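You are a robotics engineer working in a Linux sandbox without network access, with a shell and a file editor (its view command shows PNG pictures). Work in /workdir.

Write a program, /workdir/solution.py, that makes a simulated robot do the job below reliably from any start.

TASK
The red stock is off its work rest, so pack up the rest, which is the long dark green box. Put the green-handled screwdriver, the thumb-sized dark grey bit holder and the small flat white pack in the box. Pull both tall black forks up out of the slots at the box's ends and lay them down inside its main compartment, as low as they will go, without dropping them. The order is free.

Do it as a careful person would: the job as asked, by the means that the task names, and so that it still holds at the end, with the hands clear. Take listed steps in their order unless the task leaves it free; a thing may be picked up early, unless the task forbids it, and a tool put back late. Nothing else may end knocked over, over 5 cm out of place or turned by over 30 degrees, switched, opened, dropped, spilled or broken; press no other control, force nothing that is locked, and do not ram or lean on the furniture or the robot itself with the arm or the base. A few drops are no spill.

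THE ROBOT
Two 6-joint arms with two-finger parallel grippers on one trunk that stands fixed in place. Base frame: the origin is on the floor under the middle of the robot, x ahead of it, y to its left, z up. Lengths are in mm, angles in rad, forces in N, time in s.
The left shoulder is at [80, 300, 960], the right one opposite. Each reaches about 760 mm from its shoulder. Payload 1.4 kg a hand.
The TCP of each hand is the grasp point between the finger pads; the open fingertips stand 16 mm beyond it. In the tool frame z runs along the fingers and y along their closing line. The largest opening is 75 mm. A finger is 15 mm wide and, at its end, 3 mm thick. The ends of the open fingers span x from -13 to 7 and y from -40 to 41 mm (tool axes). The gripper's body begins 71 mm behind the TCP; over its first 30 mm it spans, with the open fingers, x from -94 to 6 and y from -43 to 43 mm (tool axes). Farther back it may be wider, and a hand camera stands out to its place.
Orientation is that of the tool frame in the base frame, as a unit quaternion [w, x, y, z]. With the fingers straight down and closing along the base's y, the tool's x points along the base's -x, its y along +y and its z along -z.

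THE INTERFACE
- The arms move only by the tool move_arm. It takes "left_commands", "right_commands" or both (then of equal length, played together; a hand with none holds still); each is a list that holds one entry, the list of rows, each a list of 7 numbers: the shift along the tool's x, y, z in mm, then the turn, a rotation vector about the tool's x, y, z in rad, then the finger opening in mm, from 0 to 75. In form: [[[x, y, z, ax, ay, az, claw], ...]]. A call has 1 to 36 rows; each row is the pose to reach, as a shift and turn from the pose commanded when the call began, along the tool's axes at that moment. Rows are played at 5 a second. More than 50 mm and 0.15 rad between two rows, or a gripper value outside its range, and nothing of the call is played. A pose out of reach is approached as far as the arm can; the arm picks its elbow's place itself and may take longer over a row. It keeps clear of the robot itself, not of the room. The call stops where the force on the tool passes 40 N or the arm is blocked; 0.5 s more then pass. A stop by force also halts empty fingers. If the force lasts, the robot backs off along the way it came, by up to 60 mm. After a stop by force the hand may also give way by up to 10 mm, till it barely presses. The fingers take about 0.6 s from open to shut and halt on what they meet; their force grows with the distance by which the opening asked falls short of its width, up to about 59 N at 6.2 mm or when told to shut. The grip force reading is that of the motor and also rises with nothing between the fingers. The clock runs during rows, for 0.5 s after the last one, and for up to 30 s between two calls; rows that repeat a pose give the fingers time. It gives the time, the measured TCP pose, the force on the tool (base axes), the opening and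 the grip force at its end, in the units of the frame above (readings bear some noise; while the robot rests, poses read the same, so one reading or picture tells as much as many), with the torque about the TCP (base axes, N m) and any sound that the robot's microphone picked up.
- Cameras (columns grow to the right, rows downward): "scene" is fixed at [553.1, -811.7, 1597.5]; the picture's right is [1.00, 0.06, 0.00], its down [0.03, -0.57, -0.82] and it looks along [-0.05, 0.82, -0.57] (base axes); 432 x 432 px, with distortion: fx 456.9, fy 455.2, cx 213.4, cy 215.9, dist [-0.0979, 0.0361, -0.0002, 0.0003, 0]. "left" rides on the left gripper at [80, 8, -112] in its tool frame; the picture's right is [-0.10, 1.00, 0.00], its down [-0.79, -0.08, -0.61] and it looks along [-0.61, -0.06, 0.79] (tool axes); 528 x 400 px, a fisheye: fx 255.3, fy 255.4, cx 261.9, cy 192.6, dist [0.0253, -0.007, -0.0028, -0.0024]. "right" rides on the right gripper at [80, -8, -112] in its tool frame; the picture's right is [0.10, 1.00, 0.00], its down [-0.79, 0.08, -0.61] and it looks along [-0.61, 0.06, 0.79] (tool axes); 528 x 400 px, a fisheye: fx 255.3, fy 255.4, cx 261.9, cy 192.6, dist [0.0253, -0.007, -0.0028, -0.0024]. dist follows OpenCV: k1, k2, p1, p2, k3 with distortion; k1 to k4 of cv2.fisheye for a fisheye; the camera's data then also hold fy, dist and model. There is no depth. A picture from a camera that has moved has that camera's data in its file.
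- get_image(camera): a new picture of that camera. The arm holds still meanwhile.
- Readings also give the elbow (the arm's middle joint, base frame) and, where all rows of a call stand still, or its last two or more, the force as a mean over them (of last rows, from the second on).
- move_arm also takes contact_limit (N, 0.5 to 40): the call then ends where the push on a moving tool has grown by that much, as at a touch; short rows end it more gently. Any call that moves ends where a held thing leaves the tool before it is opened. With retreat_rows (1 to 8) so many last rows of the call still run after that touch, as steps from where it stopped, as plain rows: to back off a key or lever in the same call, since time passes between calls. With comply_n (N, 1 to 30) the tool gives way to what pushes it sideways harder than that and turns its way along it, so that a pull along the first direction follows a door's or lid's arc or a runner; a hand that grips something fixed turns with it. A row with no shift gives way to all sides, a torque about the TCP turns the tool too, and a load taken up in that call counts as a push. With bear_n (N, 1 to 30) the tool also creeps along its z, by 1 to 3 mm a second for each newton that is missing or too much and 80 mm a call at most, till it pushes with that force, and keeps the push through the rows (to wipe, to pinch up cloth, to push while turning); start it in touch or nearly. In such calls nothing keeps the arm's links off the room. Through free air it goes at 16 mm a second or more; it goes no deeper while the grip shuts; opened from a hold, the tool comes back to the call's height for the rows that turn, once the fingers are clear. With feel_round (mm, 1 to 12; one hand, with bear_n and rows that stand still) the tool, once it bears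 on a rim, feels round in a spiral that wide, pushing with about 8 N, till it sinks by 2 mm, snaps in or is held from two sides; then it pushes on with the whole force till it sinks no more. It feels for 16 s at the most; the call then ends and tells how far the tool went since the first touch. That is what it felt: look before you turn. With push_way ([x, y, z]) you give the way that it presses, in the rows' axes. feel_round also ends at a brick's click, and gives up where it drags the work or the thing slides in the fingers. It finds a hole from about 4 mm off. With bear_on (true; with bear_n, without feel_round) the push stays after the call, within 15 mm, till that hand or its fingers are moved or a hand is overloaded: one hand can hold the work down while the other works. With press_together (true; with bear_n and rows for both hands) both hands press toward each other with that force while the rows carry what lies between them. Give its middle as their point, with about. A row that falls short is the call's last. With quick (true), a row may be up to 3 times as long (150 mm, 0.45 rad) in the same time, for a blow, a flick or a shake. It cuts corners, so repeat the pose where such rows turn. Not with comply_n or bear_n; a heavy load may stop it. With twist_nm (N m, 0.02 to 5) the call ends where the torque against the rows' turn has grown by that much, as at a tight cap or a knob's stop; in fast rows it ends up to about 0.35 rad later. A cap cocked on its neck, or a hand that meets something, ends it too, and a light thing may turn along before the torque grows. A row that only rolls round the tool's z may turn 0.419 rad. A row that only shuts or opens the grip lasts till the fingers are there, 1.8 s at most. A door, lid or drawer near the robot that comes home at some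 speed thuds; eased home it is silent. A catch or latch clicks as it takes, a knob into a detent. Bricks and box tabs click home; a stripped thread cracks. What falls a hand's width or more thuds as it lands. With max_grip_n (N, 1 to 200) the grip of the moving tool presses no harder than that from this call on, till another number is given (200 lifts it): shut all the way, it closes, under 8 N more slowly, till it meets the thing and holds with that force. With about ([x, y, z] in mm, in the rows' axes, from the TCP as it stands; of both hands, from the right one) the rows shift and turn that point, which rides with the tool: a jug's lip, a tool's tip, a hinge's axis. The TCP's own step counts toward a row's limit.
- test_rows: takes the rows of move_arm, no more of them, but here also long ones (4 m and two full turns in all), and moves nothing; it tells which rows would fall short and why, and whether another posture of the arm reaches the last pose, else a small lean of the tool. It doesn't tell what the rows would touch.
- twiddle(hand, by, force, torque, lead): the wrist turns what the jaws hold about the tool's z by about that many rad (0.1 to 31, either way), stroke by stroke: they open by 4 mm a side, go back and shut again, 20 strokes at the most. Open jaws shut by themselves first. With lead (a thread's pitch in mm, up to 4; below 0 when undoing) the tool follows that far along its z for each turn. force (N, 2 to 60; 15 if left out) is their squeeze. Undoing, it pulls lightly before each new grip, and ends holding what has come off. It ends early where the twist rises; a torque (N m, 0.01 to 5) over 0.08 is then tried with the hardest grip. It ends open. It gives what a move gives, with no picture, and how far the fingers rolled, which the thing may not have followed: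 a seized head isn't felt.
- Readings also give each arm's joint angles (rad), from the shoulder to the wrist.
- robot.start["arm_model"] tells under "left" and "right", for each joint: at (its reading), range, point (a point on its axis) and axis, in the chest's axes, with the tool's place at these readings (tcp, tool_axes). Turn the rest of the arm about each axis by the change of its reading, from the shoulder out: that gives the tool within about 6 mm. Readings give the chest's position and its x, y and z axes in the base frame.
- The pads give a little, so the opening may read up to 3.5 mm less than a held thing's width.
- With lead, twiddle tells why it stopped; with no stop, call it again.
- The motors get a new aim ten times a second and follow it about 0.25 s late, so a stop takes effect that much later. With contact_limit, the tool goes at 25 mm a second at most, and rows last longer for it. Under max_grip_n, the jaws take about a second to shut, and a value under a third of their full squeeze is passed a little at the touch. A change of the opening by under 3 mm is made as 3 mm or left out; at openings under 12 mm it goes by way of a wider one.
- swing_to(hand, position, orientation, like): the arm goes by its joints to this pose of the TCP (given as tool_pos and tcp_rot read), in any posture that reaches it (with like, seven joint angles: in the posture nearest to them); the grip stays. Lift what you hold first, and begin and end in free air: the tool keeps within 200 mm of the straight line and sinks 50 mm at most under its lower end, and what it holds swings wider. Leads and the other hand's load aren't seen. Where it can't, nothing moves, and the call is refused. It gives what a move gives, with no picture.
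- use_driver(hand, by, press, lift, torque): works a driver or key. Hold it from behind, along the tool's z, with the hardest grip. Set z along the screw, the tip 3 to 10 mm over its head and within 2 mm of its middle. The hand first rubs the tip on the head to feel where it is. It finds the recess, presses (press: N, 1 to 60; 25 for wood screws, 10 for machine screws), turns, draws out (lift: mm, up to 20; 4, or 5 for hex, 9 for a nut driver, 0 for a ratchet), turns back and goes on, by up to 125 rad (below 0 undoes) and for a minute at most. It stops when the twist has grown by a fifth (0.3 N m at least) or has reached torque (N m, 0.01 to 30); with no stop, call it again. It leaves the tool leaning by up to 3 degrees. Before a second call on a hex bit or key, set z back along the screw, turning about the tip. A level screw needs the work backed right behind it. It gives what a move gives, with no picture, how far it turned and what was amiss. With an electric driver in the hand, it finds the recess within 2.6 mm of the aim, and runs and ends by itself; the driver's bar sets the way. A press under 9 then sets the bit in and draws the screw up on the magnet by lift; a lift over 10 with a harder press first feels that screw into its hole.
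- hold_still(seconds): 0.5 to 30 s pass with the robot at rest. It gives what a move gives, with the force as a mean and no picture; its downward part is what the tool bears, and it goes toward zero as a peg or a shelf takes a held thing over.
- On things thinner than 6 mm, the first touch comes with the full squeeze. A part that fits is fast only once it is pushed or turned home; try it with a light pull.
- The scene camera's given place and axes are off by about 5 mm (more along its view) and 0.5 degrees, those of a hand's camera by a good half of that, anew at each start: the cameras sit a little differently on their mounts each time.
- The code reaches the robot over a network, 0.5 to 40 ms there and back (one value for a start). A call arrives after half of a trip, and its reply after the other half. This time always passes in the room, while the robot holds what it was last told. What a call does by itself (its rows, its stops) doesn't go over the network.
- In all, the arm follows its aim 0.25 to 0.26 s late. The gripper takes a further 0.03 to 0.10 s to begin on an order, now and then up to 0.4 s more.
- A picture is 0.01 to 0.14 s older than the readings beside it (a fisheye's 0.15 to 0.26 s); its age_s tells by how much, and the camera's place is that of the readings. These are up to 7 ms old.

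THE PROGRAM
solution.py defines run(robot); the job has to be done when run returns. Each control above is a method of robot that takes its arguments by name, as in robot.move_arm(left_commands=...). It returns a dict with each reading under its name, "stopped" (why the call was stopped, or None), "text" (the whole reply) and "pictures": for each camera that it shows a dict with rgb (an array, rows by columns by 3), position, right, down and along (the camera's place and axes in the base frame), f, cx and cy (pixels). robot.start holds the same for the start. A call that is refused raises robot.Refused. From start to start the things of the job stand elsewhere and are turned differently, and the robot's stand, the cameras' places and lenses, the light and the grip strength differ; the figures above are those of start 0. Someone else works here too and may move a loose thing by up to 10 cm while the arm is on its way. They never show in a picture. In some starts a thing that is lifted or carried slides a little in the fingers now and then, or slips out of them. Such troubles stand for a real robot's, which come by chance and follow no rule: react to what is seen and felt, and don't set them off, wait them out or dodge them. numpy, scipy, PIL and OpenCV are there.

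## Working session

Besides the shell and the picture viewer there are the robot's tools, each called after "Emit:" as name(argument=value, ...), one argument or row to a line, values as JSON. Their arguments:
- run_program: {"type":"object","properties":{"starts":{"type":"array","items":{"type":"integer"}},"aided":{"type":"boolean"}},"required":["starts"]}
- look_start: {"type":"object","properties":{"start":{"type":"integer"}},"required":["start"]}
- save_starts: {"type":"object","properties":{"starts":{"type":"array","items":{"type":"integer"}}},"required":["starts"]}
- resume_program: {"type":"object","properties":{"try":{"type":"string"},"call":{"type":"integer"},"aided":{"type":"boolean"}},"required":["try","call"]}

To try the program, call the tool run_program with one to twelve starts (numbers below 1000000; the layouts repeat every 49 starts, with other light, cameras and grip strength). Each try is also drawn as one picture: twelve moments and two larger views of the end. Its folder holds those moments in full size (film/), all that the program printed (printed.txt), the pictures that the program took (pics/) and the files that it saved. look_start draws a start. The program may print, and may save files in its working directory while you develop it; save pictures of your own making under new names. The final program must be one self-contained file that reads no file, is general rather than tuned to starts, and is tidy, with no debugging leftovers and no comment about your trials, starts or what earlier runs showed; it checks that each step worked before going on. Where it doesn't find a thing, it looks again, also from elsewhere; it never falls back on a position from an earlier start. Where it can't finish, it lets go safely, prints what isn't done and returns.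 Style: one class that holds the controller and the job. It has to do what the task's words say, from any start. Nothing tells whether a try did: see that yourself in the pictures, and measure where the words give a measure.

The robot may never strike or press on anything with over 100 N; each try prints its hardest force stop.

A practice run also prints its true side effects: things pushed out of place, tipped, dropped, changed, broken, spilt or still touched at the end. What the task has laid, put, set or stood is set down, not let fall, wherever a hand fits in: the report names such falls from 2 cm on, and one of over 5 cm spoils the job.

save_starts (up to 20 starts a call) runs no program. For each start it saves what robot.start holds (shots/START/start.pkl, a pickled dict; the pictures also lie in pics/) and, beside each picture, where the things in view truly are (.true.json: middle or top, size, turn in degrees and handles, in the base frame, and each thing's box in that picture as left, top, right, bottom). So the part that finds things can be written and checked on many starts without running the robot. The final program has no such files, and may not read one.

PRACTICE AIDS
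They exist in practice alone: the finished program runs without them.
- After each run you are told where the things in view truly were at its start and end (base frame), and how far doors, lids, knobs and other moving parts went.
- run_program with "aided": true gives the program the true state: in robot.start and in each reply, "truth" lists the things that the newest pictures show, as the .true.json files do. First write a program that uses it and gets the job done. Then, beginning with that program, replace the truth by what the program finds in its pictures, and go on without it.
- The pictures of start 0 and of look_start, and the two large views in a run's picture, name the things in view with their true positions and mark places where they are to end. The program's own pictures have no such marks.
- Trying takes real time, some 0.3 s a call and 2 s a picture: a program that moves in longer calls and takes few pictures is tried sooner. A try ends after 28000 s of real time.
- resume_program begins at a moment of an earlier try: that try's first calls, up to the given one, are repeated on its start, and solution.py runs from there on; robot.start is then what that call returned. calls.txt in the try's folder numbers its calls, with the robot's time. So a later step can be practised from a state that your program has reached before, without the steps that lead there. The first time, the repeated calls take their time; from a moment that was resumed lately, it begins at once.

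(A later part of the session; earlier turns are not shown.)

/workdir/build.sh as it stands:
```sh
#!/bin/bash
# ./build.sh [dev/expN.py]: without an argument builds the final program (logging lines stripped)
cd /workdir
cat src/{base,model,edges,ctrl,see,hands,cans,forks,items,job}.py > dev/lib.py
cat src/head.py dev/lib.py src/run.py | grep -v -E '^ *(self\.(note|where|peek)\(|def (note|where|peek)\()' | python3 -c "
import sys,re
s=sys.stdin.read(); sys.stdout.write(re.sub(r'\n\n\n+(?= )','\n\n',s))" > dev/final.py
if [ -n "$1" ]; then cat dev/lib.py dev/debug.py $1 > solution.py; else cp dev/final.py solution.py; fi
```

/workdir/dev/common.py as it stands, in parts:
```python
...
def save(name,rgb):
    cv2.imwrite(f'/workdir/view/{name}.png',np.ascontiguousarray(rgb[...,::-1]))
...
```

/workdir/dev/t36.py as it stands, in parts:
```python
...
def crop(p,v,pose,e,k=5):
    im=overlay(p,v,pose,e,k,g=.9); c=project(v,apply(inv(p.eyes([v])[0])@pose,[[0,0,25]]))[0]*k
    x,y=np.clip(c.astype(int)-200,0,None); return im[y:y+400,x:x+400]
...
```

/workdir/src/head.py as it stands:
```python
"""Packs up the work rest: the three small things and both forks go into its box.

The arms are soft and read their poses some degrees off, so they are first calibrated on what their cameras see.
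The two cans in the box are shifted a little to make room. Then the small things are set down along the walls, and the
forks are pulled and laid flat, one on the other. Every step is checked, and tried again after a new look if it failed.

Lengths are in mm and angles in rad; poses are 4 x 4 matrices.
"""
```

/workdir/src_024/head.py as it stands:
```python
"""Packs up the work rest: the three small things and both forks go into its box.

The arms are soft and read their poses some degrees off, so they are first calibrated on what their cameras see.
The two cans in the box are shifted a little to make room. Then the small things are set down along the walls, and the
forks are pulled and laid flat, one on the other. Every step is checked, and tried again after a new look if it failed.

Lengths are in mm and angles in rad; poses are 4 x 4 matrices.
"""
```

```bash
cd /workdir; cat src/job.py src/cans.py src/items.py; cat dev/debug.py
```

```text
    # The job

    def survey(self):
        """Finds the box, calibrates the arms and finds what is kept in the box."""
        self.find_box()
        self.blocks = {'strip': (self.box @ shift(-220), np.array([85, 400, 55])),
                       'left end': (self.box @ shift(0, 700), np.array([300, 350, 100])),
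                       'right end': (self.box @ shift(0, -750), np.array([300, 350, 100]))}
        for hand in SIDE:
            self.grip(hand, 75)
            self.play(hand, [shift(-15, 0, max(BENCH + 110 - self.pose(hand)[2, 3], 0)) @ self.pose(hand)])
        self.park('right')
        views = self.calibrate()
        self.site = self.box
        self.find_cans([view for view, eye in zip(views, inv(self.box) @ self.eyes(views)) if eye[0, 3] > -340])
        self.kept = dict(self.packed)

    def recover(self):
        """Gets both hands into free air after a step has failed, and forgets where loose things were seen."""
        for hand in sorted(SIDE, key=lambda hand: hand in self.held):
            name = self.held.get(hand, [None])[0]
            self.blocks.pop(name, None)
            if name in CANS:
                self.release(hand, 75)
            if self.room(hand, self.pose(hand), self.width(hand), self.load(hand))[0] < 15:
                self.withdraw(hand, 2)
            if hand not in self.held:
                self.park(hand)
                self.grip(hand, 75)
        self.lying = {name: pose for name, pose in self.lying.items() if self.holder(name)}

    def find_fallen(self, name):
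        """Looks whether what has slipped out of the fingers is back in its slot, or has come to lie in the box."""
        pose, reach = self.fallen[name], (100, 100, np.pi)
        guesses = [pose] if rounded(*pose[:2, 3], 133, 292, 50) < 0 else []
        if name in FORKS:
            if self.in_slot(name):
                return
            del self.standing[name]
            guesses = [rests[costs.argmin()] for rests, costs in (self.resting_places(name, way) for way in (1, -1))]
            reach = 40, 60, 0.3
        for guess in guesses:
            self.packed[name] = guess
            if self.look_after(name, reach):
                return
            del self.packed[name]
            self.map_box()

    def pack(self, name):
        if name in self.fallen:
            self.find_fallen(name)
        if name not in self.packed:
            (self.pack_item if name in ITEMS else self.pack_fork)(name)
            if not self.look_after(name, REACH[name]):
                print(f'{name}: it was set down in the box, but does not show there')
            elif apply(self.packed[name], SHAPES[name]['outer'])[:, 2].max() > RIM:
                print(f'{name}: it is in the box, but not all below the rim')

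    def attempt(self, what, step, tries):
        for k in range(tries):
            try:
                if k:
                    self.recover()
                step()
                return True
            except (RuntimeError, self.robot.Refused, ValueError, cv2.error) as trouble:
                print(f'{what}: {trouble}')
        return False

    def run(self):
        names = [*ITEMS, *FORKS]
        if self.attempt('survey', self.survey, 3):
            self.attempt('making room', self.make_room, 4)
            for name in names:
                if not self.attempt(name, lambda: self.pack(name), 6) and self.holder(name):
                    if not self.attempt(name, lambda: self.set_aside(name), 3):
                        break
            for hand in SIDE:
                self.attempt(f'{hand} arm', lambda: self.park(hand), 3)
        left_out = [name for name in names if name not in self.packed]
        print('Not packed: ' + ', '.join(left_out) if left_out else 'All is packed.')

    # Making room

    def best_tool(self, poses, score, low, high):
        """The hand that does best, and the tool's pose for it."""
        found = {hand: search(lambda X: score(hand, X), low, high, 240, 30) for hand in SIDE}
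        hand = max(found, key=lambda hand: found[hand][1])
        self.note('tool', hand, found[hand][1], found[hand][0])
        if found[hand][1] < -60:
            raise RuntimeError('no hand gets to it')
        self.park(OTHER[hand])
        return hand, poses(found[hand][0][None])[0]

    def draw_can(self, name, distance):
        """Grips a can and draws it along the floor, base first."""
        pose = self.box @ self.packed[name]
        place = pose @ shift(z=-distance)
        attitude, heading = shift(*-pose[:3, 3]) @ pose, np.arctan2(pose[1, 2], pose[0, 2])

        def grasps(X):
            flip, along, about, lean, depth = X.T
            tool = turn('z', heading + np.pi * np.floor(flip)) @ turn('x', about) @ turn('y', lean)
            return shift(z=along) @ inv(attitude) @ tool @ DOWN @ shift(3, 0, -depth)

        def score(hand, X):
            value = fitness(*self.room(hand, np.array([pose, place])[:, None] @ grasps(X), 75.0)).min(0)
            return value - 0.03 * abs(X[:, 1]) - 0.3 * X[:, 4]

        self.map_box(name)
        hand, grasp = self.best_tool(grasps, score, (0, -55, -1, -1, 0), (1.99, 35, 1, 1, 8))
        self.map_box()
        self.take(hand, name, pose, grasp, 75.0, lambda views: self.refind(name, pose, views[0]))
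        goal = shift(*(place - pose)[:3, 3]) @ self.pose(hand)
        self.follow(hand, between(self.pose(hand), goal, 6)[1:], give_up=25)
        self.settle(hand, goal)
        self.where('can')
        self.packed[name] = inv(self.box) @ self.release(hand, 75)
        self.map_box()
        self.withdraw(hand)
        self.look_after(name, (15, 25, 0.2))

    def roll_can(self, name, distance, lever):
        """Pushes a can toward the box's left end with the closed fingertips, `lever` of the way to its near end."""
        pose, (half, radius) = self.packed[name], CANS[name][-1]
        frame = self.box @ shift(*pose[:3, 3]) @ turn('z', np.arctan(pose[1, 2] / pose[0, 2]))

        def touches(X):
            heading, tilt, roll, along, height = X.T
            tool = turn('z', heading) @ turn('y', -tilt) @ DOWN @ turn('z', roll)
            T = shift(along, 0, height) @ tool @ shift(3, 0, -16)
            x, y, z = np.moveaxis(apply(T, np.concatenate(hand_parts(0.0))), -1, 0)
            ahead = np.where((abs(z) < radius) & (abs(x) < half + 8), y + np.sqrt(abs(radius ** 2 - z ** 2)), -radius)
            first = np.arange(len(X)), ahead.argmax(1)
            return shift(y=-ahead[first]) @ T, abs(z[first]) + 0.3 * abs(along + lever * half)

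        def score(hand, X):
            T, off = touches(X)
            return fitness(*self.room(hand, frame @ shift(y=[[-10], [distance]]) @ T, 0.0)).min(0) - off

        self.map_box(name)
        low, high = (-2, 0, -2.5, 15 - half, -12), (1.5, 1.2, 2.5, 0, 5)
        hand, touch = self.best_tool(lambda X: touches(X)[0], score, low, high)
        self.map_box()
        self.grip(hand, 0)
        stroke = frame @ shift(y=np.r_[-10, np.linspace(0, distance, 7)]) @ touch
        way = self.approach(hand, stroke[0], 0.0)
        self.check_box([self.look('scene')], 10)
        seen = self.refind(name, self.box @ pose, self.look(hand))
        way, stroke = (shift(*(seen - self.box @ pose)[:3, 3]) @ path for path in (way, stroke))
        if not self.follow(hand, way[1:]) or self.settle(hand, way[-1]) > 11:
            raise RuntimeError('the hand does not get to it')
        self.follow(hand, stroke[1:], give_up=20)
        self.where('can')
        self.packed[name] = inv(self.box) @ self.pose(hand) @ inv(frame @ touch) @ self.box @ pose
        self.map_box()
        self.withdraw(hand)
        self.grip(hand, 75)

    def make_room(self):
        """Shifts the cans a little toward the box's left end, so that the forks can lie flat beside them."""
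        def left(name):
            return CAN_SHIFT - norm((self.packed[name] - self.kept[name])[:2, 3])

        if len(self.kept) < len(CANS) or self.kept['oil can'][1, 2] > -0.8:
            raise RuntimeError('the cans do not lie so that they can be shifted')
        if left('oil can') > 8:
            self.draw_can('oil can', left('oil can'))
        for strokes_left in range(4, -1, -1):
            if not self.look_after('degreaser', (15, 30, 0.4)):
                raise RuntimeError('the degreaser is not to be seen in the box')
            pose, (_, radius) = self.packed['degreaser'], CANS['degreaser'][-1]
            short = -apply(pose, SHAPES['degreaser']['dense'])[:, 1].min()
            gap = norm(apply(inv(pose) @ self.packed['oil can'], SHAPES['oil can']['outer'])[:, :2]).min() - radius
            turned = np.arccos(abs(pose[:3, 2] @ self.kept['degreaser'][:3, 2]) - 1e-9)
            self.note('room', short, gap, left('degreaser'), turned / DEG)
            distance = min(short + 2, gap, left('degreaser') + 2, 3 + 72 * (CAN_TURN - turned))
            if distance < 6.5 or not strokes_left:
                return
            self.roll_can('degreaser', distance, 0.65 if turned < 14 * DEG else 0.25)

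    # The small things

    def plan_item(self, hand, name, pose, room, place=None):
        """Chooses a place on the box's floor where the hand gets low enough, unless a place is given, and the grasp,
        unless the thing is held already."""
        points, swollen = SHAPES[name]['outer'], ndimage.maximum_filter(self.ground, 5)
        attitude = shift(*-pose[:3, 3]) @ pose
        lowest = FLOOR - apply(attitude, points)[:, 2].min()
        upright, grasp = abs(pose[2, 2]) > 0.7, self.held.get(hand, (name, None))[1]
        level = np.arctan2(*pose[1::-1, 0 if upright else 2])
        stride = np.pi / 2 if name == 'pack' else 1e-3 if upright else np.pi

        def poses(X):
            heading, pitch, lean, along, depth, x, y, yaw, tilt_x, tilt_y, fall = X.T
            yaw = yaw * np.sign(heading)
            heading = level + stride * np.floor(heading / stride)
            tool = turn('z', heading) @ turn('x', lean * (stride == np.pi)) @ turn('y', -pitch) @ DOWN
            held = shift(z=along) @ inv(attitude) @ tool @ shift(3, 0, -depth)
            held = held if grasp is None else grasp + 0 * held
            rest = turn('x', tilt_x) @ turn('y', tilt_y) @ turn('z', yaw - heading) @ attitude
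            rest[:, :3, 3] = np.c_[x, y, FLOOR + fall - apply(rest, points)[..., 2].min(1)]
            return held, rest if place is None else place + 0 * rest, np.ptp(held[:, :3, 1] @ points.T, axis=1)

        def score(X):
            held, rest, width = poses(X)
            value = fitness(*self.room(hand, self.box @ rest @ held, width + 14, skip=['strip', name]))
            if grasp is None:
                value += fitness(*self.room(hand, pose @ held, width + 26, skip=['strip', name]))
                value -= 0.1 * abs(X[:, 3]) + 0.5 * X[:, 4]
            spots = apply(rest, points)
            under = swollen[cells(spots)]
            value -= 2 * np.maximum(under - spots[..., 2], 0).max(1) + 40 * (under > 30).mean(1)
            if place is None and name == 'screwdriver':
                # Short of the far wall it has to roll there, so the lower finger should make a ramp for it.
                short = np.maximum(70 - spots[:, points[:, 2] < 50, 0].min(1), 0)
                value -= short * (0.3 + 2.5 * np.maximum(0.4 - (rest @ held)[:, ::2, 1].prod(1), 0))
            tipped = abs(np.arcsin(0.999 * rest[:, 2, 2]) - np.arcsin(0.999 * attitude[2, 2]))
            return value - (rest[:, 2, 3] - lowest) - 20 * tipped

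        low, high = np.array([(-2 * np.pi, 2 * np.pi), (-1.1, 1.1), (-0.5, 0.5), ITEMS[name], (0, 7), *room,
                              (-0.3, 2.6), (-0.8, 0.8), (-0.8, 0.8), (1, 28)]).T
        X, value = search(score, low, high, 320, 50)
        held, rest, width = (each[0] for each in poses(X[None]))
        self.note('item', name, hand, value, X * [57.3, 57.3, 57.3, 1, 1, 1, 1, 57.3, 57.3, 57.3, 1])
        return {'hand': hand, 'rest': rest, 'grasp': held, 'width': width, 'value': value}

    def choose_item_plan(self, name, pose):
        """The first good plan over the rooms and hands, or else the best one."""
        holder, plans = self.holder(name), []
        for room in ROOMS[name]:
            between_y = pose[1, 3] + 2 * (self.box[1, 3] + np.mean(room[1]))
            for hand in [holder] if holder else sorted(SIDE, key=lambda hand: -SIDE[hand] * between_y):
                plans.append(self.plan_item(hand, name, pose, room))
                if plans[-1]['value'] > -19:
                    return plans[-1]
            if max(plan['value'] for plan in plans) > -30:
                break
        return max(plans, key=lambda plan: plan['value'])

    def relay_spot(self, name):
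        """A thing's pose when it is moved along the bench, unturned, to a free spot that both arms reach."""
        pose = self.lying[name]
        x = self.site[0, 3] - 215
        places = [shift(x - pose[0, 3], y - pose[1, 3], 1) @ pose for y in (-40, 0, -80, 40, -120, 80)]
        others = [block for thing, block in self.blocks.items() if thing in ITEMS and thing != name]
        return max(places, key=lambda T: min([70] + [block_distance(*block, T[:3, 3]) for block in others]))

    def move_item(self, name, plan):
        hand = plan['hand']
        if plan['value'] < -110:
            raise RuntimeError('no hand can carry it there')
        if not self.holder(name):
            self.park(OTHER[hand])
            self.take(hand, name, self.lying[name], plan['grasp'], plan['width'] + 26,
                      lambda views: self.refind(name, self.lying[name], views[0]))
            del self.blocks[name]
            self.withdraw(hand)
        self.lower(hand, self.box @ plan['rest'] @ plan['grasp'], 14)
        self.release(hand, plan['width'] + 14)
        self.follow(hand, self.pose(hand) @ shift(z=[-12]))

    def pack_item(self, name):
        if name not in self.lying:
            self.find_items(name)
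        pose, spot = self.lying[name], self.relay_spot(name)
        plan = self.choose_item_plan(name, pose)
        if (plan['value'] < -35 and not self.holder(name) and abs(pose[1, 3]) > 125
                and self.choose_item_plan(name, spot)['value'] > plan['value'] + 10):
            hand = 'left' if pose[1, 3] > 0 else 'right'
            self.move_item(name, self.plan_item(hand, name, pose, ANYWHERE, inv(self.box) @ spot))
            self.blocks[name] = bounds(name, spot)
            self.withdraw(hand)
            self.find_items(name)
            plan = self.choose_item_plan(name, self.lying[name])
        self.move_item(name, plan)
        self.packed[name] = plan['rest']
        self.map_box()
        self.withdraw(plan['hand'])


import builtins, copy, pickle, time, traceback
LOG = open('debug.txt', 'w') if __name__ != 'mock' else None


def dprint(*a):
    builtins.print(*a, file=LOG, flush=True)


def print(*a):
    builtins.print(*a)
    if LOG: dprint('!!', *a)


np.set_printoptions(precision=1, suppress=True, linewidth=200)


class Debug(Packer):
    def __init__(self, robot):
        self.log = [('start', {}, robot.start, None)]
        self.clock = time.time()
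        self.notes = {}
        super().__init__(robot)

    def call(self, name, **arguments):
        reply = super().call(name, **arguments)
        self.log.append((name, arguments, reply, dict(last={a: b for a, b in self.state.items() if a not in ('pictures', 'truth')},
                        error={h: e.copy() for h, e in self.error.items()}, box=self.box.copy(), blocks=dict(self.blocks), own=self.own())))
        head = '%3d %4.0fs' % (len(self.log) - 1, time.time() - self.clock)
        if name == 'move_arm':
            h = 'left' if 'left_commands' in arguments else 'right'
            odd = [l for l in reply['text'].split('\n') if not l.startswith(('time', 'left_', 'right_', 'chest', 'left joints', 'right joints'))]
            dprint(head, h[0], 'n', len(arguments[h + '_commands'][0]), 'at', (inv(self.box) @ self.pose(h))[:3, 3], 'q', np.round(self.joints(h) / DEG), 'F', reply[h + '_wrist_force'],
                  'w', reply[h + '_grip_width'], reply[h + '_grip_force'], reply['stopped'] or '', odd or '')
        else:
            dprint(head, name, arguments)
        return reply

    def own(self):
        return copy.deepcopy({k: v for k, v in self.__dict__.items() if k not in ('robot', 'state', 'log', 'clock', 'notes', 'field', 'ground')})

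    def restore(self, skip=0):
        """takes over the own state of the logged run that has these very readings, from `skip` pictures later"""
        import glob, os
        for f in sorted(glob.glob('/workdir/runs/*/calls.txt'), reverse=True):
            folder = os.path.dirname(f)
            if not any(k in folder for k in RESUME): continue
            x = pickle.load(open(folder + '/log.pkl', 'rb'))
            for i, (n, _, r, _) in enumerate(x):
                if n != 'get_image' and abs(r.get('time', -9) - self.state['time']) < 0.3 and all(
                        np.allclose(r[h + '_joint angles'], self.state[h + '_joint angles'], atol=0.01) for h in SIDE):
                    self.log = x[:i + 1]
                    self.__dict__.update(x[min(i + 1 + skip, len(x) - 1)][3]['own'])
                    self.lag = x[min(i + 1, len(x) - 1)][3]['own']['lag']
                    self.map_box()
                    builtins.print('restored', folder, i)
                    return
        raise RuntimeError('no log found')

    def peek(self, hand, *names):
        if hand: self.look(hand)
        self.look('scene')
        self.where(*names)

    def where(self, *names):
        truth = next((r['truth'] for _, _, r, _ in self.log[::-1] if r.get('truth')), None)
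        if not truth: return
        box = np.array(self.truth('range box')['centre']) * [1, 1, 0] + [0, 0, 900]
        for t in truth:
            if any(n in t['name'] for n in names):
                dprint('   = %-20s' % t['name'], np.array(t['centre']) - (box if 'box' not in t['name'] else 0), {k: t[k] for k in ('yaw', 'tilt', 'foot_top_z', 'now') if k in t})

    def note(self, name, *values):
        self.notes.setdefault(name, []).append((len(self.log) - 1,) + values)
        if name != 'candidate' or values[1] > 0.35: dprint('   #', name, *values)

    def truth(self, name):
        for _, _, reply, _ in self.log[::-1]:
            for t in reply.get('truth') or []:
                if name in t['name']:
                    return t

    def dump(self):
        pickle.dump(self.log, open('log.pkl', 'wb'))
        pickle.dump(self.notes, open('notes.pkl', 'wb'))
```

```bash
cd /workdir; python3 -c "
from PIL import Image
import glob
fs=['552_scene','556_scene','551_right','555_right','576_right','580_right']
ims=[Image.open('runs/025_start993/pics/%s.png'%f).convert('RGB') for f in fs]
ims[0]=Image.open('runs/025_start993/film/11_1060s.png').convert('RGB')
W=Image.new('RGB',(1584,850))
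for i,im in enumerate(ims): W.paste(im.resize((528,int(528*im.size[1]/im.size[0]))).crop((0,0,528,425)) if i>1 else im.crop((int(im.size[0]*.35),int(im.size[1]*.3),int(im.size[0]*.95),int(im.size[1]*.85))).resize((528,425)),((i%3)*528,(i//3)*425))
W.save('view/s993.png')"
```

```text
(no output)
```

View /workdir/view/s993.png

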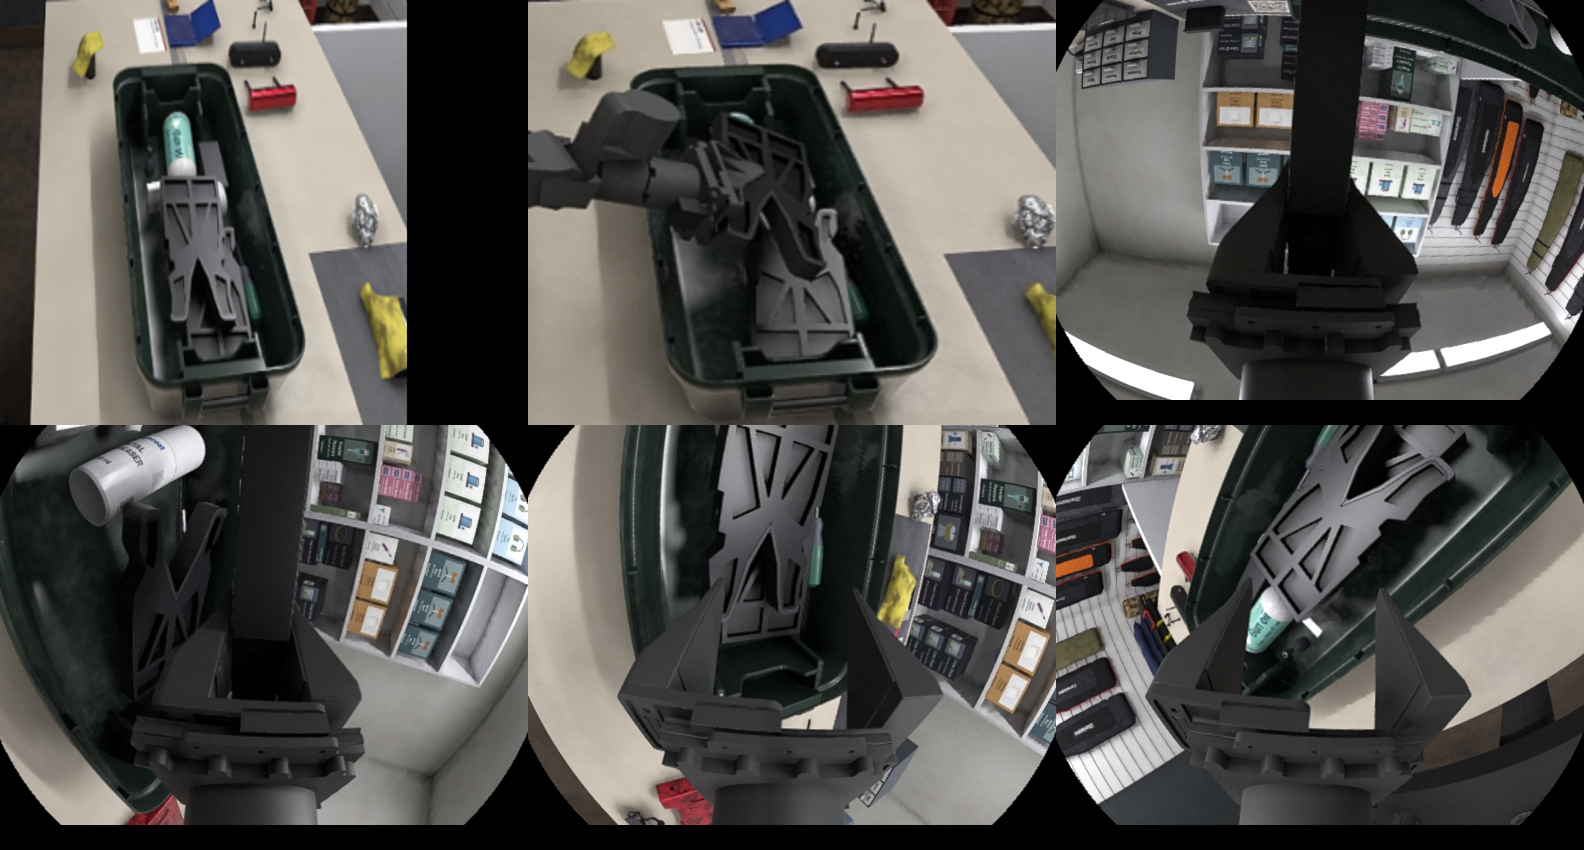

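```bash
cd /workdir; cp solution.py dev/final_025.py; ./build.sh dev/exp6.py; tail -15 solution.py
```

```text
RESUME, SKIP = [], 0


def run(robot):
    p = Debug(robot)
    try:
        if robot.start['time'] > 1:
            p.restore(SKIP)
            p.survey = lambda: None
        p.run()
    except Exception:
        print(traceback.format_exc()[-700:])
    builtins.print('tops', [(p.truth(n) or {}).get('foot_top_z') for n in ('wide rest', 'narrow rest')], '%.0f s real' % (time.time() - p.clock))
    p.dump()
```

Emit:
run_program(
  starts=[993,1000,1003],
  aided=true,
)

```text
start 993: the program ran to its end; ended at 1029 s after 522 calls; force stops 0; side effects: none; picture: runs/026_start993/film.png
truly, at the start (base frame, mm): green hex driver middle [371.0, 136.0, 911.0], turned -90.0 degrees; green range box middle [630.0, -40.0, 957.0], turned -90.0 degrees; grey bit holder middle [435.0, 74.0, 926.0], turned 58.0 degrees; white patch pack middle [465.0, -269.0, 925.0], turned 92.0 degrees; narrow rest fork middle [628.0, -300.0, 1065.0], turned -90.0 degrees; wide rest fork middle [628.0, 213.0, 1059.0], turned -90.0 degrees; yellow rag middle [440.0, 415.0, 946.0], its own corners [[429.0, 346.0, 933.0], [426.0, 465.0, 902.0], [459.0, 464.0, 901.0], [488.0, 388.0, 972.0]], 42% lying open; bore solvent bottle middle [450.0, 400.0, 940.0], turned -90.0 degrees; top tool unit drawer middle [562.0, 365.0, 779.0], slid to 0.0 (shut 0.0, open 475.0); gun oil spray can middle [634.0, 76.0, 942.0], turned -3.0 degrees; job card middle [622.0, 530.0, 900.0], its own corners [[581.0, 591.0, 900.0], [587.0, 465.0, 900.0], [663.0, 469.0, 900.0], [657.0, 595.0, 900.0]], 100% lying open; steel parts tray middle [650.0, -520.0, 909.0], turned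 -94.0 degrees
truly, at the end (base frame, mm): green hex driver middle [725.0, -132.0, 923.0], turned -180.0 degrees; green range box middle [630.0, -40.0, 957.0], turned -90.0 degrees; grey bit holder middle [569.0, 104.0, 938.0], turned 58.0 degrees; white patch pack middle [572.0, 44.0, 937.0], turned 102.0 degrees; narrow rest fork middle [669.0, -144.0, 949.0], turned -104.0 degrees; wide rest fork middle [654.0, -148.0, 924.0], turned 71.0 degrees; yellow rag middle [440.0, 415.0, 946.0], its own corners [[429.0, 346.0, 933.0], [426.0, 465.0, 902.0], [459.0, 464.0, 901.0], [488.0, 388.0, 972.0]], 42% lying open; bore solvent bottle middle [450.0, 400.0, 940.0], turned -90.0 degrees
truly, parts that move: top tool unit drawer slides from 0 (shut) to 475 (open) mm: 0 at the start, 0 to 0 on the way, 0 at the end; oil spray button slides from 0 (shut) to 3 (open) mm: -0 at the start, -0 to -0 on the way, -0 at the end; second tool unit drawer slides from 0 (shut) to 475 (open) mm: 0 at the start, 0 to 0 on the way, 0 at the end
All is packed.
tops [[912.0, 937.0], [937.0, 962.0]] 1199 s real

start 1000: the program ran to its end; ended at 895 s after 458 calls; force stops 1, the hardest at 40 N; side effects: none; picture: runs/026_start1000/film.png
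truly, at the start (base frame, mm): green hex driver middle [421.0, 286.0, 911.0], turned -90.0 degrees; green range box middle [680.0, 110.0, 957.0], turned -90.0 degrees; grey bit holder middle [456.0, 87.0, 926.0], turned 155.0 degrees; white patch pack middle [497.0, -26.0, 925.0], turned -66.0 degrees; narrow rest fork middle [678.0, -150.0, 1065.0], turned -90.0 degrees; wide rest fork middle [678.0, 363.0, 1059.0], turned -90.0 degrees; yellow rag middle [490.0, 565.0, 946.0], its own corners [[479.0, 496.0, 933.0], [476.0, 615.0, 902.0], [509.0, 614.0, 901.0], [538.0, 538.0, 972.0]], 42% lying open; bore solvent bottle middle [500.0, 550.0, 940.0], turned -90.0 degrees; top tool unit drawer middle [612.0, 515.0, 779.0], slid to 0.0 (shut 0.0, open 475.0); job card middle [672.0, 680.0, 900.0], its own corners [[631.0, 741.0, 900.0], [637.0, 615.0, 900.0], [713.0, 619.0, 900.0], [707.0, 745.0, 900.0]], 100% lying open; right counter cupboard door middle [414.0, -382.0, 511.0], turned to 0.0 degrees (shut 0.0, open 108.0); steel parts tray middle [700.0, -370.0, 909.0], turned -94.0 degrees; second tool unit drawer middle [612.0, 515.0, 635.0], slid to 0.0 (shut 0.0, open 475.0)
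truly, at the end (base frame, mm): green hex driver middle [772.0, 52.0, 923.0], turned 15.0 degrees; green range box middle [680.0, 110.0, 957.0], turned -90.0 degrees; grey bit holder middle [608.0, 247.0, 938.0], turned 164.0 degrees; white patch pack middle [628.0, 195.0, 937.0], turned -91.0 degrees; narrow rest fork middle [724.0, -14.0, 949.0], turned 152.0 degrees; wide rest fork middle [703.0, -9.0, 924.0], turned -41.0 degrees; yellow rag middle [490.0, 565.0, 946.0], its own corners [[479.0, 496.0, 933.0], [476.0, 615.0, 902.0], [509.0, 614.0, 901.0], [538.0, 538.0, 972.0]], 42% lying open; bore solvent bottle middle [500.0, 550.0, 940.0], turned -90.0 degrees
truly, parts that move: top tool unit drawer slides from 0 (shut) to 475 (open) mm: 0 at the start, 0 to 0 on the way, 0 at the end; right counter cupboard door turns from 0 (shut) to 108 (open) degrees: 0 at the start, 0 to 0 on the way, 0 at the end; second tool unit drawer slides from 0 (shut) to 475 (open) mm: 0 at the start, 0 to 0 on the way, 0 at the end; oil spray button slides from 0 (shut) to 3 (open) mm: -0 at the start, -0 to -0 on the way, -0 at the end; left counter cupboard door turns from 0 (shut) to 108 (open) degrees: 0 at the start, 0 to 0 on the way, 0 at the end; ink pad lid turns from 0 (shut) to 150 (open) degrees: 150 at the start, 150 to 150 on the way, 150 at the end
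All is packed.
tops [[912.0, 937.0], [937.0, 962.0]] 1009 s real

start 1003: the program ran to its end; ended at 990 s after 517 calls; force stops 3, the hardest at 40 N; side effects: none; picture: runs/026_start1003/film.png
truly, at the start (base frame, mm): green hex driver middle [421.0, 86.0, 911.0], turned -90.0 degrees; green range box middle [680.0, -90.0, 957.0], turned -90.0 degrees; grey bit holder middle [401.0, -87.0, 926.0], turned -20.0 degrees; white patch pack middle [404.0, -250.0, 925.0], turned 46.0 degrees; narrow rest fork middle [678.0, -350.0, 1065.0], turned -90.0 degrees; wide rest fork middle [678.0, 163.0, 1059.0], turned -90.0 degrees; yellow rag middle [490.0, 365.0, 946.0], its own corners [[479.0, 296.0, 933.0], [476.0, 415.0, 902.0], [509.0, 414.0, 901.0], [538.0, 338.0, 972.0]], 42% lying open; bore solvent bottle middle [500.0, 350.0, 940.0], turned -90.0 degrees; top tool unit drawer middle [612.0, 315.0, 779.0], slid to 0.0 (shut 0.0, open 475.0); second tool unit drawer middle [612.0, 315.0, 635.0], slid to 0.0 (shut 0.0, open 475.0); job card middle [672.0, 480.0, 900.0], its own corners [[631.0, 541.0, 900.0], [637.0, 415.0, 900.0], [713.0, 419.0, 900.0], [707.0, 545.0, 900.0]], 100% lying open; left counter cupboard door middle [414.0, -186.0, 511.0], turned to 0.0 degrees (shut 0.0, open 108.0); right counter cupboard door middle [414.0, -582.0, 511.0], turned to 0.0 degrees (shut 0.0, open 108.0)
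truly, at the end (base frame, mm): green hex driver middle [776.0, -219.0, 923.0], turned -178.0 degrees; green range box middle [681.0, -90.0, 957.0], turned -90.0 degrees; grey bit holder middle [611.0, -60.0, 938.0], turned -8.0 degrees; white patch pack middle [629.0, -13.0, 937.0], turned 97.0 degrees; narrow rest fork middle [717.0, -201.0, 949.0], turned -107.0 degrees; wide rest fork middle [705.0, -202.0, 924.0], turned 68.0 degrees; yellow rag middle [490.0, 365.0, 946.0], its own corners [[479.0, 296.0, 933.0], [476.0, 415.0, 902.0], [509.0, 414.0, 901.0], [538.0, 338.0, 972.0]], 42% lying open
truly, parts that move: top tool unit drawer slides from 0 (shut) to 475 (open) mm: 0 at the start, 0 to 0 on the way, 0 at the end; second tool unit drawer slides from 0 (shut) to 475 (open) mm: 0 at the start, 0 to 0 on the way, 0 at the end; left counter cupboard door turns from 0 (shut) to 108 (open) degrees: 0 at the start, 0 to 0 on the way, 0 at the end; right counter cupboard door turns from 0 (shut) to 108 (open) degrees: 0 at the start, 0 to 0 on the way, 0 at the end; oil spray button slides from 0 (shut) to 3 (open) mm: -0 at the start, -0 to -0 on the way, -0 at the end
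All is packed.
tops [[912.0, 937.0], [937.0, 962.0]] 1143 s real
```

```bash
cd /workdir; ./build.sh; md5sum solution.py; for s in 1000 1003; do echo "=== $s"; grep -n -i -B6 -A5 -E "force|blocked|stopp" runs/026_start$s/debug.txt | cut -c1-330; done
```

```text
a94540351a73759a886710e46a5ca104  solution.py
=== 1000
68- 62  188s l n 3 at [-20.4 105.1  84.6] q [ 11.  54.  32.  62.  96. -78.] F [5.2, -1.5, 1.9] w 75.0 0.0  
69- 63  189s l n 5 at [-15.5 107.4  81. ] q [ 12.  56.  30.  62. 100. -77.] F [-9.7, 3.2, -3.9] w 75.0 0.1  
70- 64  190s l n 4 at [-10.7 104.2  71. ] q [ 13.  58.  29.  61. 101. -77.] F [-10.5, 3.0, -3.2] w 75.0 0.0  
71- 65  191s l n 5 at [ -7.2 103.2  56.2] q [ 14.  59.  30.  59. 104. -79.] F [2.4, 0.1, 3.1] w 75.0 0.1  
72- 66  192s l n 4 at [-2.9 95.4 45.7] q [ 14.  61.  29.  59. 102. -79.] F [6.5, -1.7, 3.9] w 75.0 0.0  
73- 67  194s l n 2 at [-1.8 96.  53.3] q [ 14.  61.  29.  59. 102. -78.] F [-10.2, 3.1, -1.9] w 74.8 0.1  
74: 68  195s l n 2 at [-3.9 96.3 45.4] q [ 14.  61.  29.  59. 103. -79.] F [-7.4, 2.2, -4.6] w 74.8 0.1 stopped in row 2 (left hand): the force on the tool passed its limit at 40 N (the readings are from after the stop); the commanded pose is now the measured one ['stops so far: 1, the hardest at 40 N', 'stopped in row 2 (left h
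75- 69  197s hold_still {'seconds': 1.0}
76- 70  199s l n 3 at [-3.3 95.8 44. ] q [ 14.  60.  32.  56. 102. -79.] F [8.6, -2.7, 0.9] w 60.4 26.5  ['stops so far: 1, the hardest at 40 N']
77- 71  201s l n 3 at [ -5.4 100.5  44.1] q [ 13.  58.  35.  55. 102. -80.] F [8.3, -4.2, 2.0] w 60.4 26.3  ['stops so far: 1, the hardest at 40 N']
78- 72  202s l n 3 at [ -4.7 111.5  43.8] q [ 12.  57.  37.  55. 101. -80.] F [-1.4, 0.6, -2.3] w 60.4 26.6  ['stops so far: 1, the hardest at 40 N']
79- 73  204s l n 3 at [ -3.8 119.7  44.5] q [ 11.  56.  38.  54. 101. -81.] F [12.8, -4.9, 3.2] w 60.4 26.3  ['stops so far: 1, the hardest at 40 N']
=== 1003
72- 66  187s r n 5 at [-1.8 80.9 51.6] q [ 18.  60.  41.  34.  77. 107.] F [7.5, 2.0, 1.6] w 75.1 0.0  
73- 67  189s r n 3 at [-3.9 80.7 51.6] q [ 18.  59.  43.  34.  78. 107.] F [-7.6, -2.6, -1.4] w 60.5 26.2  
74- 68  191s r n 3 at [-1.2 84.3 51. ] q [ 18.  61.  39.  35.  78. 108.] F [-8.8, -3.9, -1.1] w 60.5 32.0  
75- 69  193s r n 4 at [-3.3 95.1 52.9] q [ 19.  62.  38.  36.  79. 108.] F [-10.5, -5.7, -1.5] w 60.5 32.1  
76- 70  195s r n 3 at [ -2.5 102.5  52.2] q [ 20.  63.  35.  37.  80. 109.] F [-11.1, -4.7, -1.7] w 60.5 32.4  
77- 71  196s r n 3 at [  0.3 115.6  66.4] q [ 21.  65.  30.  38.  80. 109.] F [-13.0, -5.5, -0.9] w 60.5 32.1  
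78: 72  198s r n 4 at [  1.5 123.5  63.7] q [ 22.  66.  30.  36.  81. 109.] F [7.5, 3.1, 1.2] w 60.5 31.8 stopped in row 4 (right hand): the force on the tool passed its limit at 40 N (the readings are from after the stop); the commanded pose is now the measured one ['stops so far: 1, the hardest at 40 N', 'stopped in row 4 (rig
79- 73  200s hold_still {'seconds': 1.0}
80: 74  201s r n 2 at [ -4.3 119.7  48. ] q [ 21.  67.  30.  39.  80. 109.] F [13.5, 5.3, 1.3] w 60.5 31.9 stopped in row 2 (right hand): the force on the tool passed its limit at 40 N (the readings are from after the stop); the commanded pose is now the measured one ['stops so far: 2, the hardest at 40 N', 'stopped in row 2 (ri
81- 75  203s hold_still {'seconds': 1.0}
82- 76  204s r n 2 at [ -1.  120.7  76.8] q [ 21.  65.  29.  38.  80. 110.] F [-23.6, -9.4, -4.4] w 60.5 32.0  ['stops so far: 2, the hardest at 40 N']
83: 77  205s r n 4 at [ -7.5 119.4  42.1] q [ 21.  67.  29.  40.  80. 110.] F [7.8, 2.1, 0.7] w 60.5 32.3 stopped in row 3 (right hand): the force on the tool passed its limit at 40 N (the readings are from after the stop); the commanded pose is now the measured one ['stops so far: 3, the hardest at 40 N', 'stopped in row 3 (rig
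84- 78  207s hold_still {'seconds': 1.0}
85-   = gun oil spray can    [ -3. 154.  42.] {'yaw': 1.0, 'tilt': 90, 'foot_top_z': [908.0, 977.0]}
86-   = white degreaser can  [19. 12. 38.] {'yaw': -72.0, 'tilt': 90, 'foot_top_z': [908.0, 968.0]}
87- 79  208s r n 2 at [ -5.9 120.3  52.6] q [ 21.  65.  31.  38.  80. 110.] F [-7.2, -2.9, -2.2] w 64.4 0.1  ['stops so far: 3, the hardest at 40 N']
88- 80  210s r n 3 at [ -5.5 120.5  64.6] q [ 21.  65.  30.  39.  80. 109.] F [-10.7, -4.1, -2.0] w 75.1 0.1  ['stops so far: 3, the hardest at 40 N']
```

```bash
cd /workdir; grep -E "#|=|!!" runs/026_start993/debug.txt | tail -50 | cut -c1-260
```

```text
   # item pack right -7.874631307136706 [-287.1   38.2   -9.2   17.     2.8  -58.4   78.4   -9.8   10.     1.     1. ]
   # check box 0.4840764331210191 [ 0.1 -0.3  0.   0.  -0.  -0. ]
   # refind pack 0.8076923076923077 [-3.1  0.1 -0.  -0.   0.   0.2]
   # check box 0.4430693069306931 [ 0.   1.3 -0.   0.  -0.  -0. ]
   # lowered 5.396363891370298
   # look after pack 0.7692307692307693 [-61.2  83.   37. ] [-0. -0.  1.]
   = white patch pack     [-58.  84.  37.] {'yaw': 102.0, 'tilt': 0, 'foot_top_z': [912.0, 962.0]}
   # release wide fork right 1.0 -51.875787335105734 [  3.8 100.2  36.1   4.4  41.5   4.    5.4  22.9  -2.5] [[  15.  -117.5   24.5]]
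   # release wide fork right -1.0 -50.327971008458476 [ 2.2 99.8 36.8 10.7 44.   4.  -2.5 22.6  1.3] [[  10.  -102.5   24.5]]
   # release wide fork left 1.0 -92.15724626238415 [  2.8 148.2  36.6  18.6  36.8  20.8 -11.7  15.4 -15.3] [[  10.  -120.    24.5]]
   # release wide fork left -1.0 -1072.2499997677576 [  0.4 135.6  41.9 -12.3  30.8  21.6 -22.9   4.4   9.9] [[   0.  -102.5   24.5]]
   # check box 0.46405228758169936 [ 0.2 -0.3  0.   0.  -0.   0. ]
   # check box 0.49676025917926564 [ 0.3 -0.1 -0.  -0.  -0.   0. ]
   # slot 0.487012987012987 [ 0.1 -0.1  0.2 -0.  -0.   0. ]
   # held 0.41228070175438597 [ 2.1 -0.1 -2.8 -0.1  0.1  0.4]
   # release wide fork left 1.0 -404.7373808164755 [ 7.5 89.7 37.9 -9.3 37.2  4.  -0.3  9.4 -8.7] [[  35.  -117.5   37.2]]
   # release wide fork left -1.0 -2888.0324651102082 [  6.6  43.4  36.1 -24.4  33.7   4.   -0.3  -0.1  -0. ] [[  30.  -102.5   36.1]]
   # hand over -2.605373584536994 [-42.9  38.5 185.   -4.4  -0.4  59.1]
   # check box 0.45664739884393063 [ 0.2 -2.3  0.   0.   0.  -0. ]
   # offered 0.0 [-0.  0.  0. -0.  0. -0.]
   # held 0.44329896907216493 [ 1.5 -0.1  2.2  0.3  0.4 -0.3]
   # release wide fork right 1.0 -51.90003042655061 [  3.8 140.5  26.3  32.4  41.6   4.    8.6  22.7   0.9] [[  15.  -117.5   24.5]]
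   # release wide fork right -1.0 -50.32658716585033 [  2.6 133.6  32.7  35.5  43.7   4.   -4.5  22.9   2.9] [[  10.  -102.5   24.5]]
   # check box 0.29694323144104806 [-0.6 -2.3  0.   0.  -0.  -0. ]
   # held 0.3113207547169811 [ 3.1  0.7 -1.7 -0.   0.6 -0.1]
   # lowered 1.8195033547470758
   = narrow rest fork     [  -2. -260.  165.] {'yaw': -90.0, 'tilt': 0, 'foot_top_z': [950.0, 1181.0]}
   = wide rest fork       [  37. -109.   65.] {'yaw': 4.0, 'tilt': 89, 'foot_top_z': [916.0, 1015.0]}
   # look after wide fork 0.6451612903225806 [  24.2 -107.2   22.5] [ 0.1 -1.   0. ]
   = wide rest fork       [  30. -105.   24.] {'yaw': 72.0, 'tilt': 90, 'foot_top_z': [912.0, 937.0]}
   # release narrow fork left 1.0 -120.49244004609906 [  7.7 144.4  25.   14.   22.4   4.    9.6   3.5 -10.8] [[  35.  -120.    55.2]]
   # release narrow fork left -1.0 -112.2286843983227 [  5.3  43.1  24.5 -28.5  31.3   8.4  -9.2  22.  -14.1] [[ 25.  -95.   48.5]]
   # release narrow fork right 1.0 -109.07468925225562 [  2.3 100.1  35.1  11.   35.5   4.    2.1  22.9  -5.9] [[  10.  -125.    49.1]]
   # release narrow fork right -1.0 -107.19048582212484 [  5.9  94.3  35.5  13.3  26.9   5.5 -18.5  17.6   7.6] [[ 25.  -95.   48.5]]
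   # check box 0.39285714285714285 [ 0.8 -0.6 -0.   0.   0.  -0. ]
   # check box 0.4492753623188406 [ 0.5 -3.   0.  -0.  -0.  -0. ]
   # slot 0.4595375722543353 [ 0.1 -2.8  0.3 -0.  -0.  -0. ]
   # held 0.32142857142857145 [-1.7  0.5 -2.5 -0.   1.5 -0.1]
   # release narrow fork right 1.0 -109.02301565677226 [  2.3 133.6  27.9  33.7  35.1   4.    4.2  22.9  -4. ] [[  10.  -125.    49.1]]
   # release narrow fork right -1.0 -106.83978674354796 [  5.6 109.4  41.7 -29.2  27.2   5.3 -18.3  19.2   5.9] [[ 25.  -95.   48.5]]
   # check box 0.48854961832061067 [ 0.4 -4.2  0.  -0.   0.  -0. ]
   # held 0.29545454545454547 [1.6 0.1 0.9 0.  0.1 0.1]
   # lowered 1.8722946900799842
   = narrow rest fork     [  41. -100.   76.] {'yaw': -171.0, 'tilt': 88, 'foot_top_z': [935.0, 1016.0]}
   = wide rest fork       [  30. -105.   24.] {'yaw': 73.0, 'tilt': 90, 'foot_top_z': [912.0, 937.0]}
   # look after narrow fork 0.3225806451612903 [  36.6 -109.    49. ] [ 0.1 -1.   0. ]
   = narrow rest fork     [  39. -104.   49.] {'yaw': -104.0, 'tilt': 90, 'foot_top_z': [937.0, 962.0]}
   # look after narrow fork 0.4110429447852761 [  36.1 -109.3   49. ] [ 0.1 -1.  -0. ]
   = narrow rest fork     [  39. -104.   49.] {'yaw': -104.0, 'tilt': 90, 'foot_top_z': [937.0, 962.0]}
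!! All is packed.
```

```bash
cd /workdir; cat src/base.py | sed -n 1,153p
```

```text
from collections import Counter

import cv2
import numpy as np
from scipy import ndimage
from scipy.spatial.transform import Rotation

SIDE = {'left': 1, 'right': -1}
OTHER = {'left': 'right', 'right': 'left'}
JOINTS = [0, 1, 3, 4, 5, 6]
RANGE = np.array([[-2.583, 3.019], [-1.536, 2.059], [0.035, 3.054],
                  [-1.536, 1.536], [0.035, 3.107], [-2.059, 2.059]])
UPPER, FORE, BEND = 264.0, np.hypot(245, 60), np.arctan2(60, 245)
DEG = np.pi / 180
BENCH = 900.0
CHANCE = np.random.default_rng(0)


def shift(x=0.0, y=0.0, z=0.0):
    """Translations as 4 x 4 matrices; like all helpers here it takes arrays too."""
    p = np.stack(np.broadcast_arrays(x, y, z), -1)
    T = np.tile(np.eye(4), p.shape[:-1] + (1, 1))
    T[..., :3, 3] = p
    return T


def turn(axis, angle):
    i, j = {'x': (1, 2), 'y': (2, 0), 'z': (0, 1)}[axis]
    T = np.tile(np.eye(4), np.shape(angle) + (1, 1))
    T[..., i, i] = T[..., j, j] = np.cos(angle)
    T[..., j, i], T[..., i, j] = np.sin(angle), -np.sin(angle)
    return T


def from_twist(v):
    """A pose from a shift and a rotation vector."""
    v = np.asarray(v, float)
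    T = shift(v[..., 0], v[..., 1], v[..., 2])
    T[..., :3, :3] = Rotation.from_rotvec(v[..., 3:].reshape(-1, 3)).as_matrix().reshape(T[..., :3, :3].shape)
    return T


def to_twist(T):
    spin = Rotation.from_matrix(T[..., :3, :3].reshape(-1, 3, 3)).as_rotvec()
    return np.concatenate([T[..., :3, 3], spin.reshape(T[..., :3, 3].shape)], -1)


def apply(T, points):
    return np.asarray(points) @ np.swapaxes(T[..., :3, :3], -1, -2) + T[..., None, :3, 3]


def dot(a, b):
    return np.einsum('...i,...i', a, b)


def norm(v):
    return np.sqrt(dot(v, v))


def unit(v):
    return v / np.maximum(norm(v), 1e-9)[..., None]


inv = np.linalg.inv
DOWN = turn('y', np.pi)


def links(side, q):
    """Frames of upper arm, forearm, wrist and tool for the six joint angles."""
    q = np.moveaxis(np.asarray(q, float), -1, 0)
    upper = shift(60, 300 * side, 960) @ turn('z', -side * q[0]) @ shift(20) @ turn('y', q[1])
    fore = upper @ shift(z=UPPER) @ turn('y', q[2] - np.pi / 2)
    wrist = fore @ shift(245, 0, 60) @ turn('y', q[3] - np.pi / 2)
    tool = wrist @ shift(z=-74) @ turn('x', side * (q[4] - np.pi / 2)) @ turn('z', side * q[5])
    return upper, fore, wrist, tool @ DOWN @ shift(44, 0, 166.3)


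def fk(side, q):
    return links(side, q)[-1]


def ik(side, T):
    """Joint angles for tool poses; where the arm is too short, the elbow comes out overstretched."""
    W = shift(-60, -300 * side, -960) @ T @ shift(-44, 0, -166.3) @ DOWN
    yaw = np.arctan2(W[..., 1, 3], W[..., 0, 3])
    W = turn('z', -yaw) @ W
    swing = np.arcsin(np.clip(-W[..., 1, 2], -1, 1))
    pitch = np.arctan2(W[..., 0, 2], W[..., 2, 2])
    roll = np.arctan2(W[..., 1, 0], W[..., 1, 1])
    r, z = W[..., 0, 3] - 20 + 74 * np.sin(pitch), W[..., 2, 3] + 74 * np.cos(pitch)
    c = (r * r + z * z - UPPER ** 2 - FORE ** 2) / (2 * UPPER * FORE)
    elbow = np.arccos(np.clip(c, -1, 1)) - np.sqrt(np.maximum(c - 1, 0))
    lean = np.arctan2(r, z) - np.arctan2(FORE * np.sin(elbow), UPPER + FORE * np.cos(elbow))
    nod = (pitch - lean - elbow - BEND + 2 * np.pi) % (2 * np.pi) - np.pi
    return np.stack([-side * yaw, lean, elbow + BEND, nod, np.pi / 2 + side * swing, side * roll], -1)


def project(picture, points):
    """Pixels of points given in the camera's frame."""
    k = picture['dist']
    x, y, z = np.moveaxis(points, -1, 0)
    if picture['model'] == 'fisheye':
        r = np.maximum(np.hypot(x, y), 1e-9)
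        a = np.arctan2(r, z)
        gain = a * np.polyval([k[3], k[2], k[1], k[0], 1], a * a) / r
    else:
        z = np.maximum(z, 1e-3)
        gain = np.polyval([k[1], k[0], 1], np.minimum((x * x + y * y) / z ** 2, 2)) / z
    return np.stack([picture['f'] * gain * x + picture['cx'], picture['fy'] * gain * y + picture['cy']], -1)


def unproject(picture, pixels):
    """Unit rays of pixels in the camera's frame."""
    k = picture['dist']
    xy = (np.asarray(pixels, float) - [picture['cx'], picture['cy']]) / [picture['f'], picture['fy']]
    d = a = np.maximum(norm(xy)[..., None], 1e-9)
    fisheye = picture['model'] == 'fisheye'
    for _ in range(8):
        a = d / np.polyval([k[3], k[2], k[1], k[0], 1] if fisheye else [k[1], k[0], 1], a * a)
    a = a if fisheye else np.arctan(a)
    return np.concatenate([xy / d * np.sin(a), np.cos(a)], -1)


def between(A, B, count):
    """Poses on the straight way from A to B, both included."""
    t = np.linspace(0, 1, count).reshape((-1,) + (1,) * (np.broadcast(A, B).ndim - 1))
    return A @ from_twist(t * to_twist(inv(A) @ B))


def search(score, low, high, size=240, rounds=14):
    """The parameters within bounds that score best, and their score. In each slice of the first parameter's range
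    a swarm starts from the best of many random tries, and learns from round to round where to go and how to spread."""
    low, span = np.array(low, float), np.subtract(high, low)
    count, swarms = len(low), max(size // 40, 1)
    weights = np.log((size // swarms // 4 + 0.5) / np.arange(1, size // swarms // 4 + 1))
    weights /= weights.sum()
    tried = CHANCE.random((4 * size, count))
    tried[:, 0] = np.linspace(0, 1, len(tried))
    scores = score(low + span * tried)
    middles = tried[[part[scores[part].argmax()] for part in np.array_split(np.arange(len(tried)), swarms)]]
    best = scores.max(), tried[scores.argmax()]
    spreads = np.eye(count) * (0.3 * len(tried) ** (-1 / np.count_nonzero(span))) ** 2
    for _ in range(rounds):
        steps = CHANCE.normal(size=(swarms, size // swarms, count)) @ np.swapaxes(np.linalg.cholesky(spreads), -1, -2)
        tried = np.clip(middles[:, None] + steps, 0, 1)
        scores = score(low + span * tried.reshape(-1, count))
        if scores.max() > best[0]:
            best = scores.max(), tried.reshape(-1, count)[scores.argmax()]
        ranks = np.argsort(-scores.reshape(swarms, -1))[:, :len(weights), None]
        steps = np.take_along_axis(tried, ranks, 1) - middles[:, None]
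        middles = middles + weights @ steps
        spreads = 0.7 * spreads + 0.3 * (np.swapaxes(steps, 1, 2) * weights) @ steps + 1e-9 * np.eye(count)
    return low + span * best[1], best[0]
```

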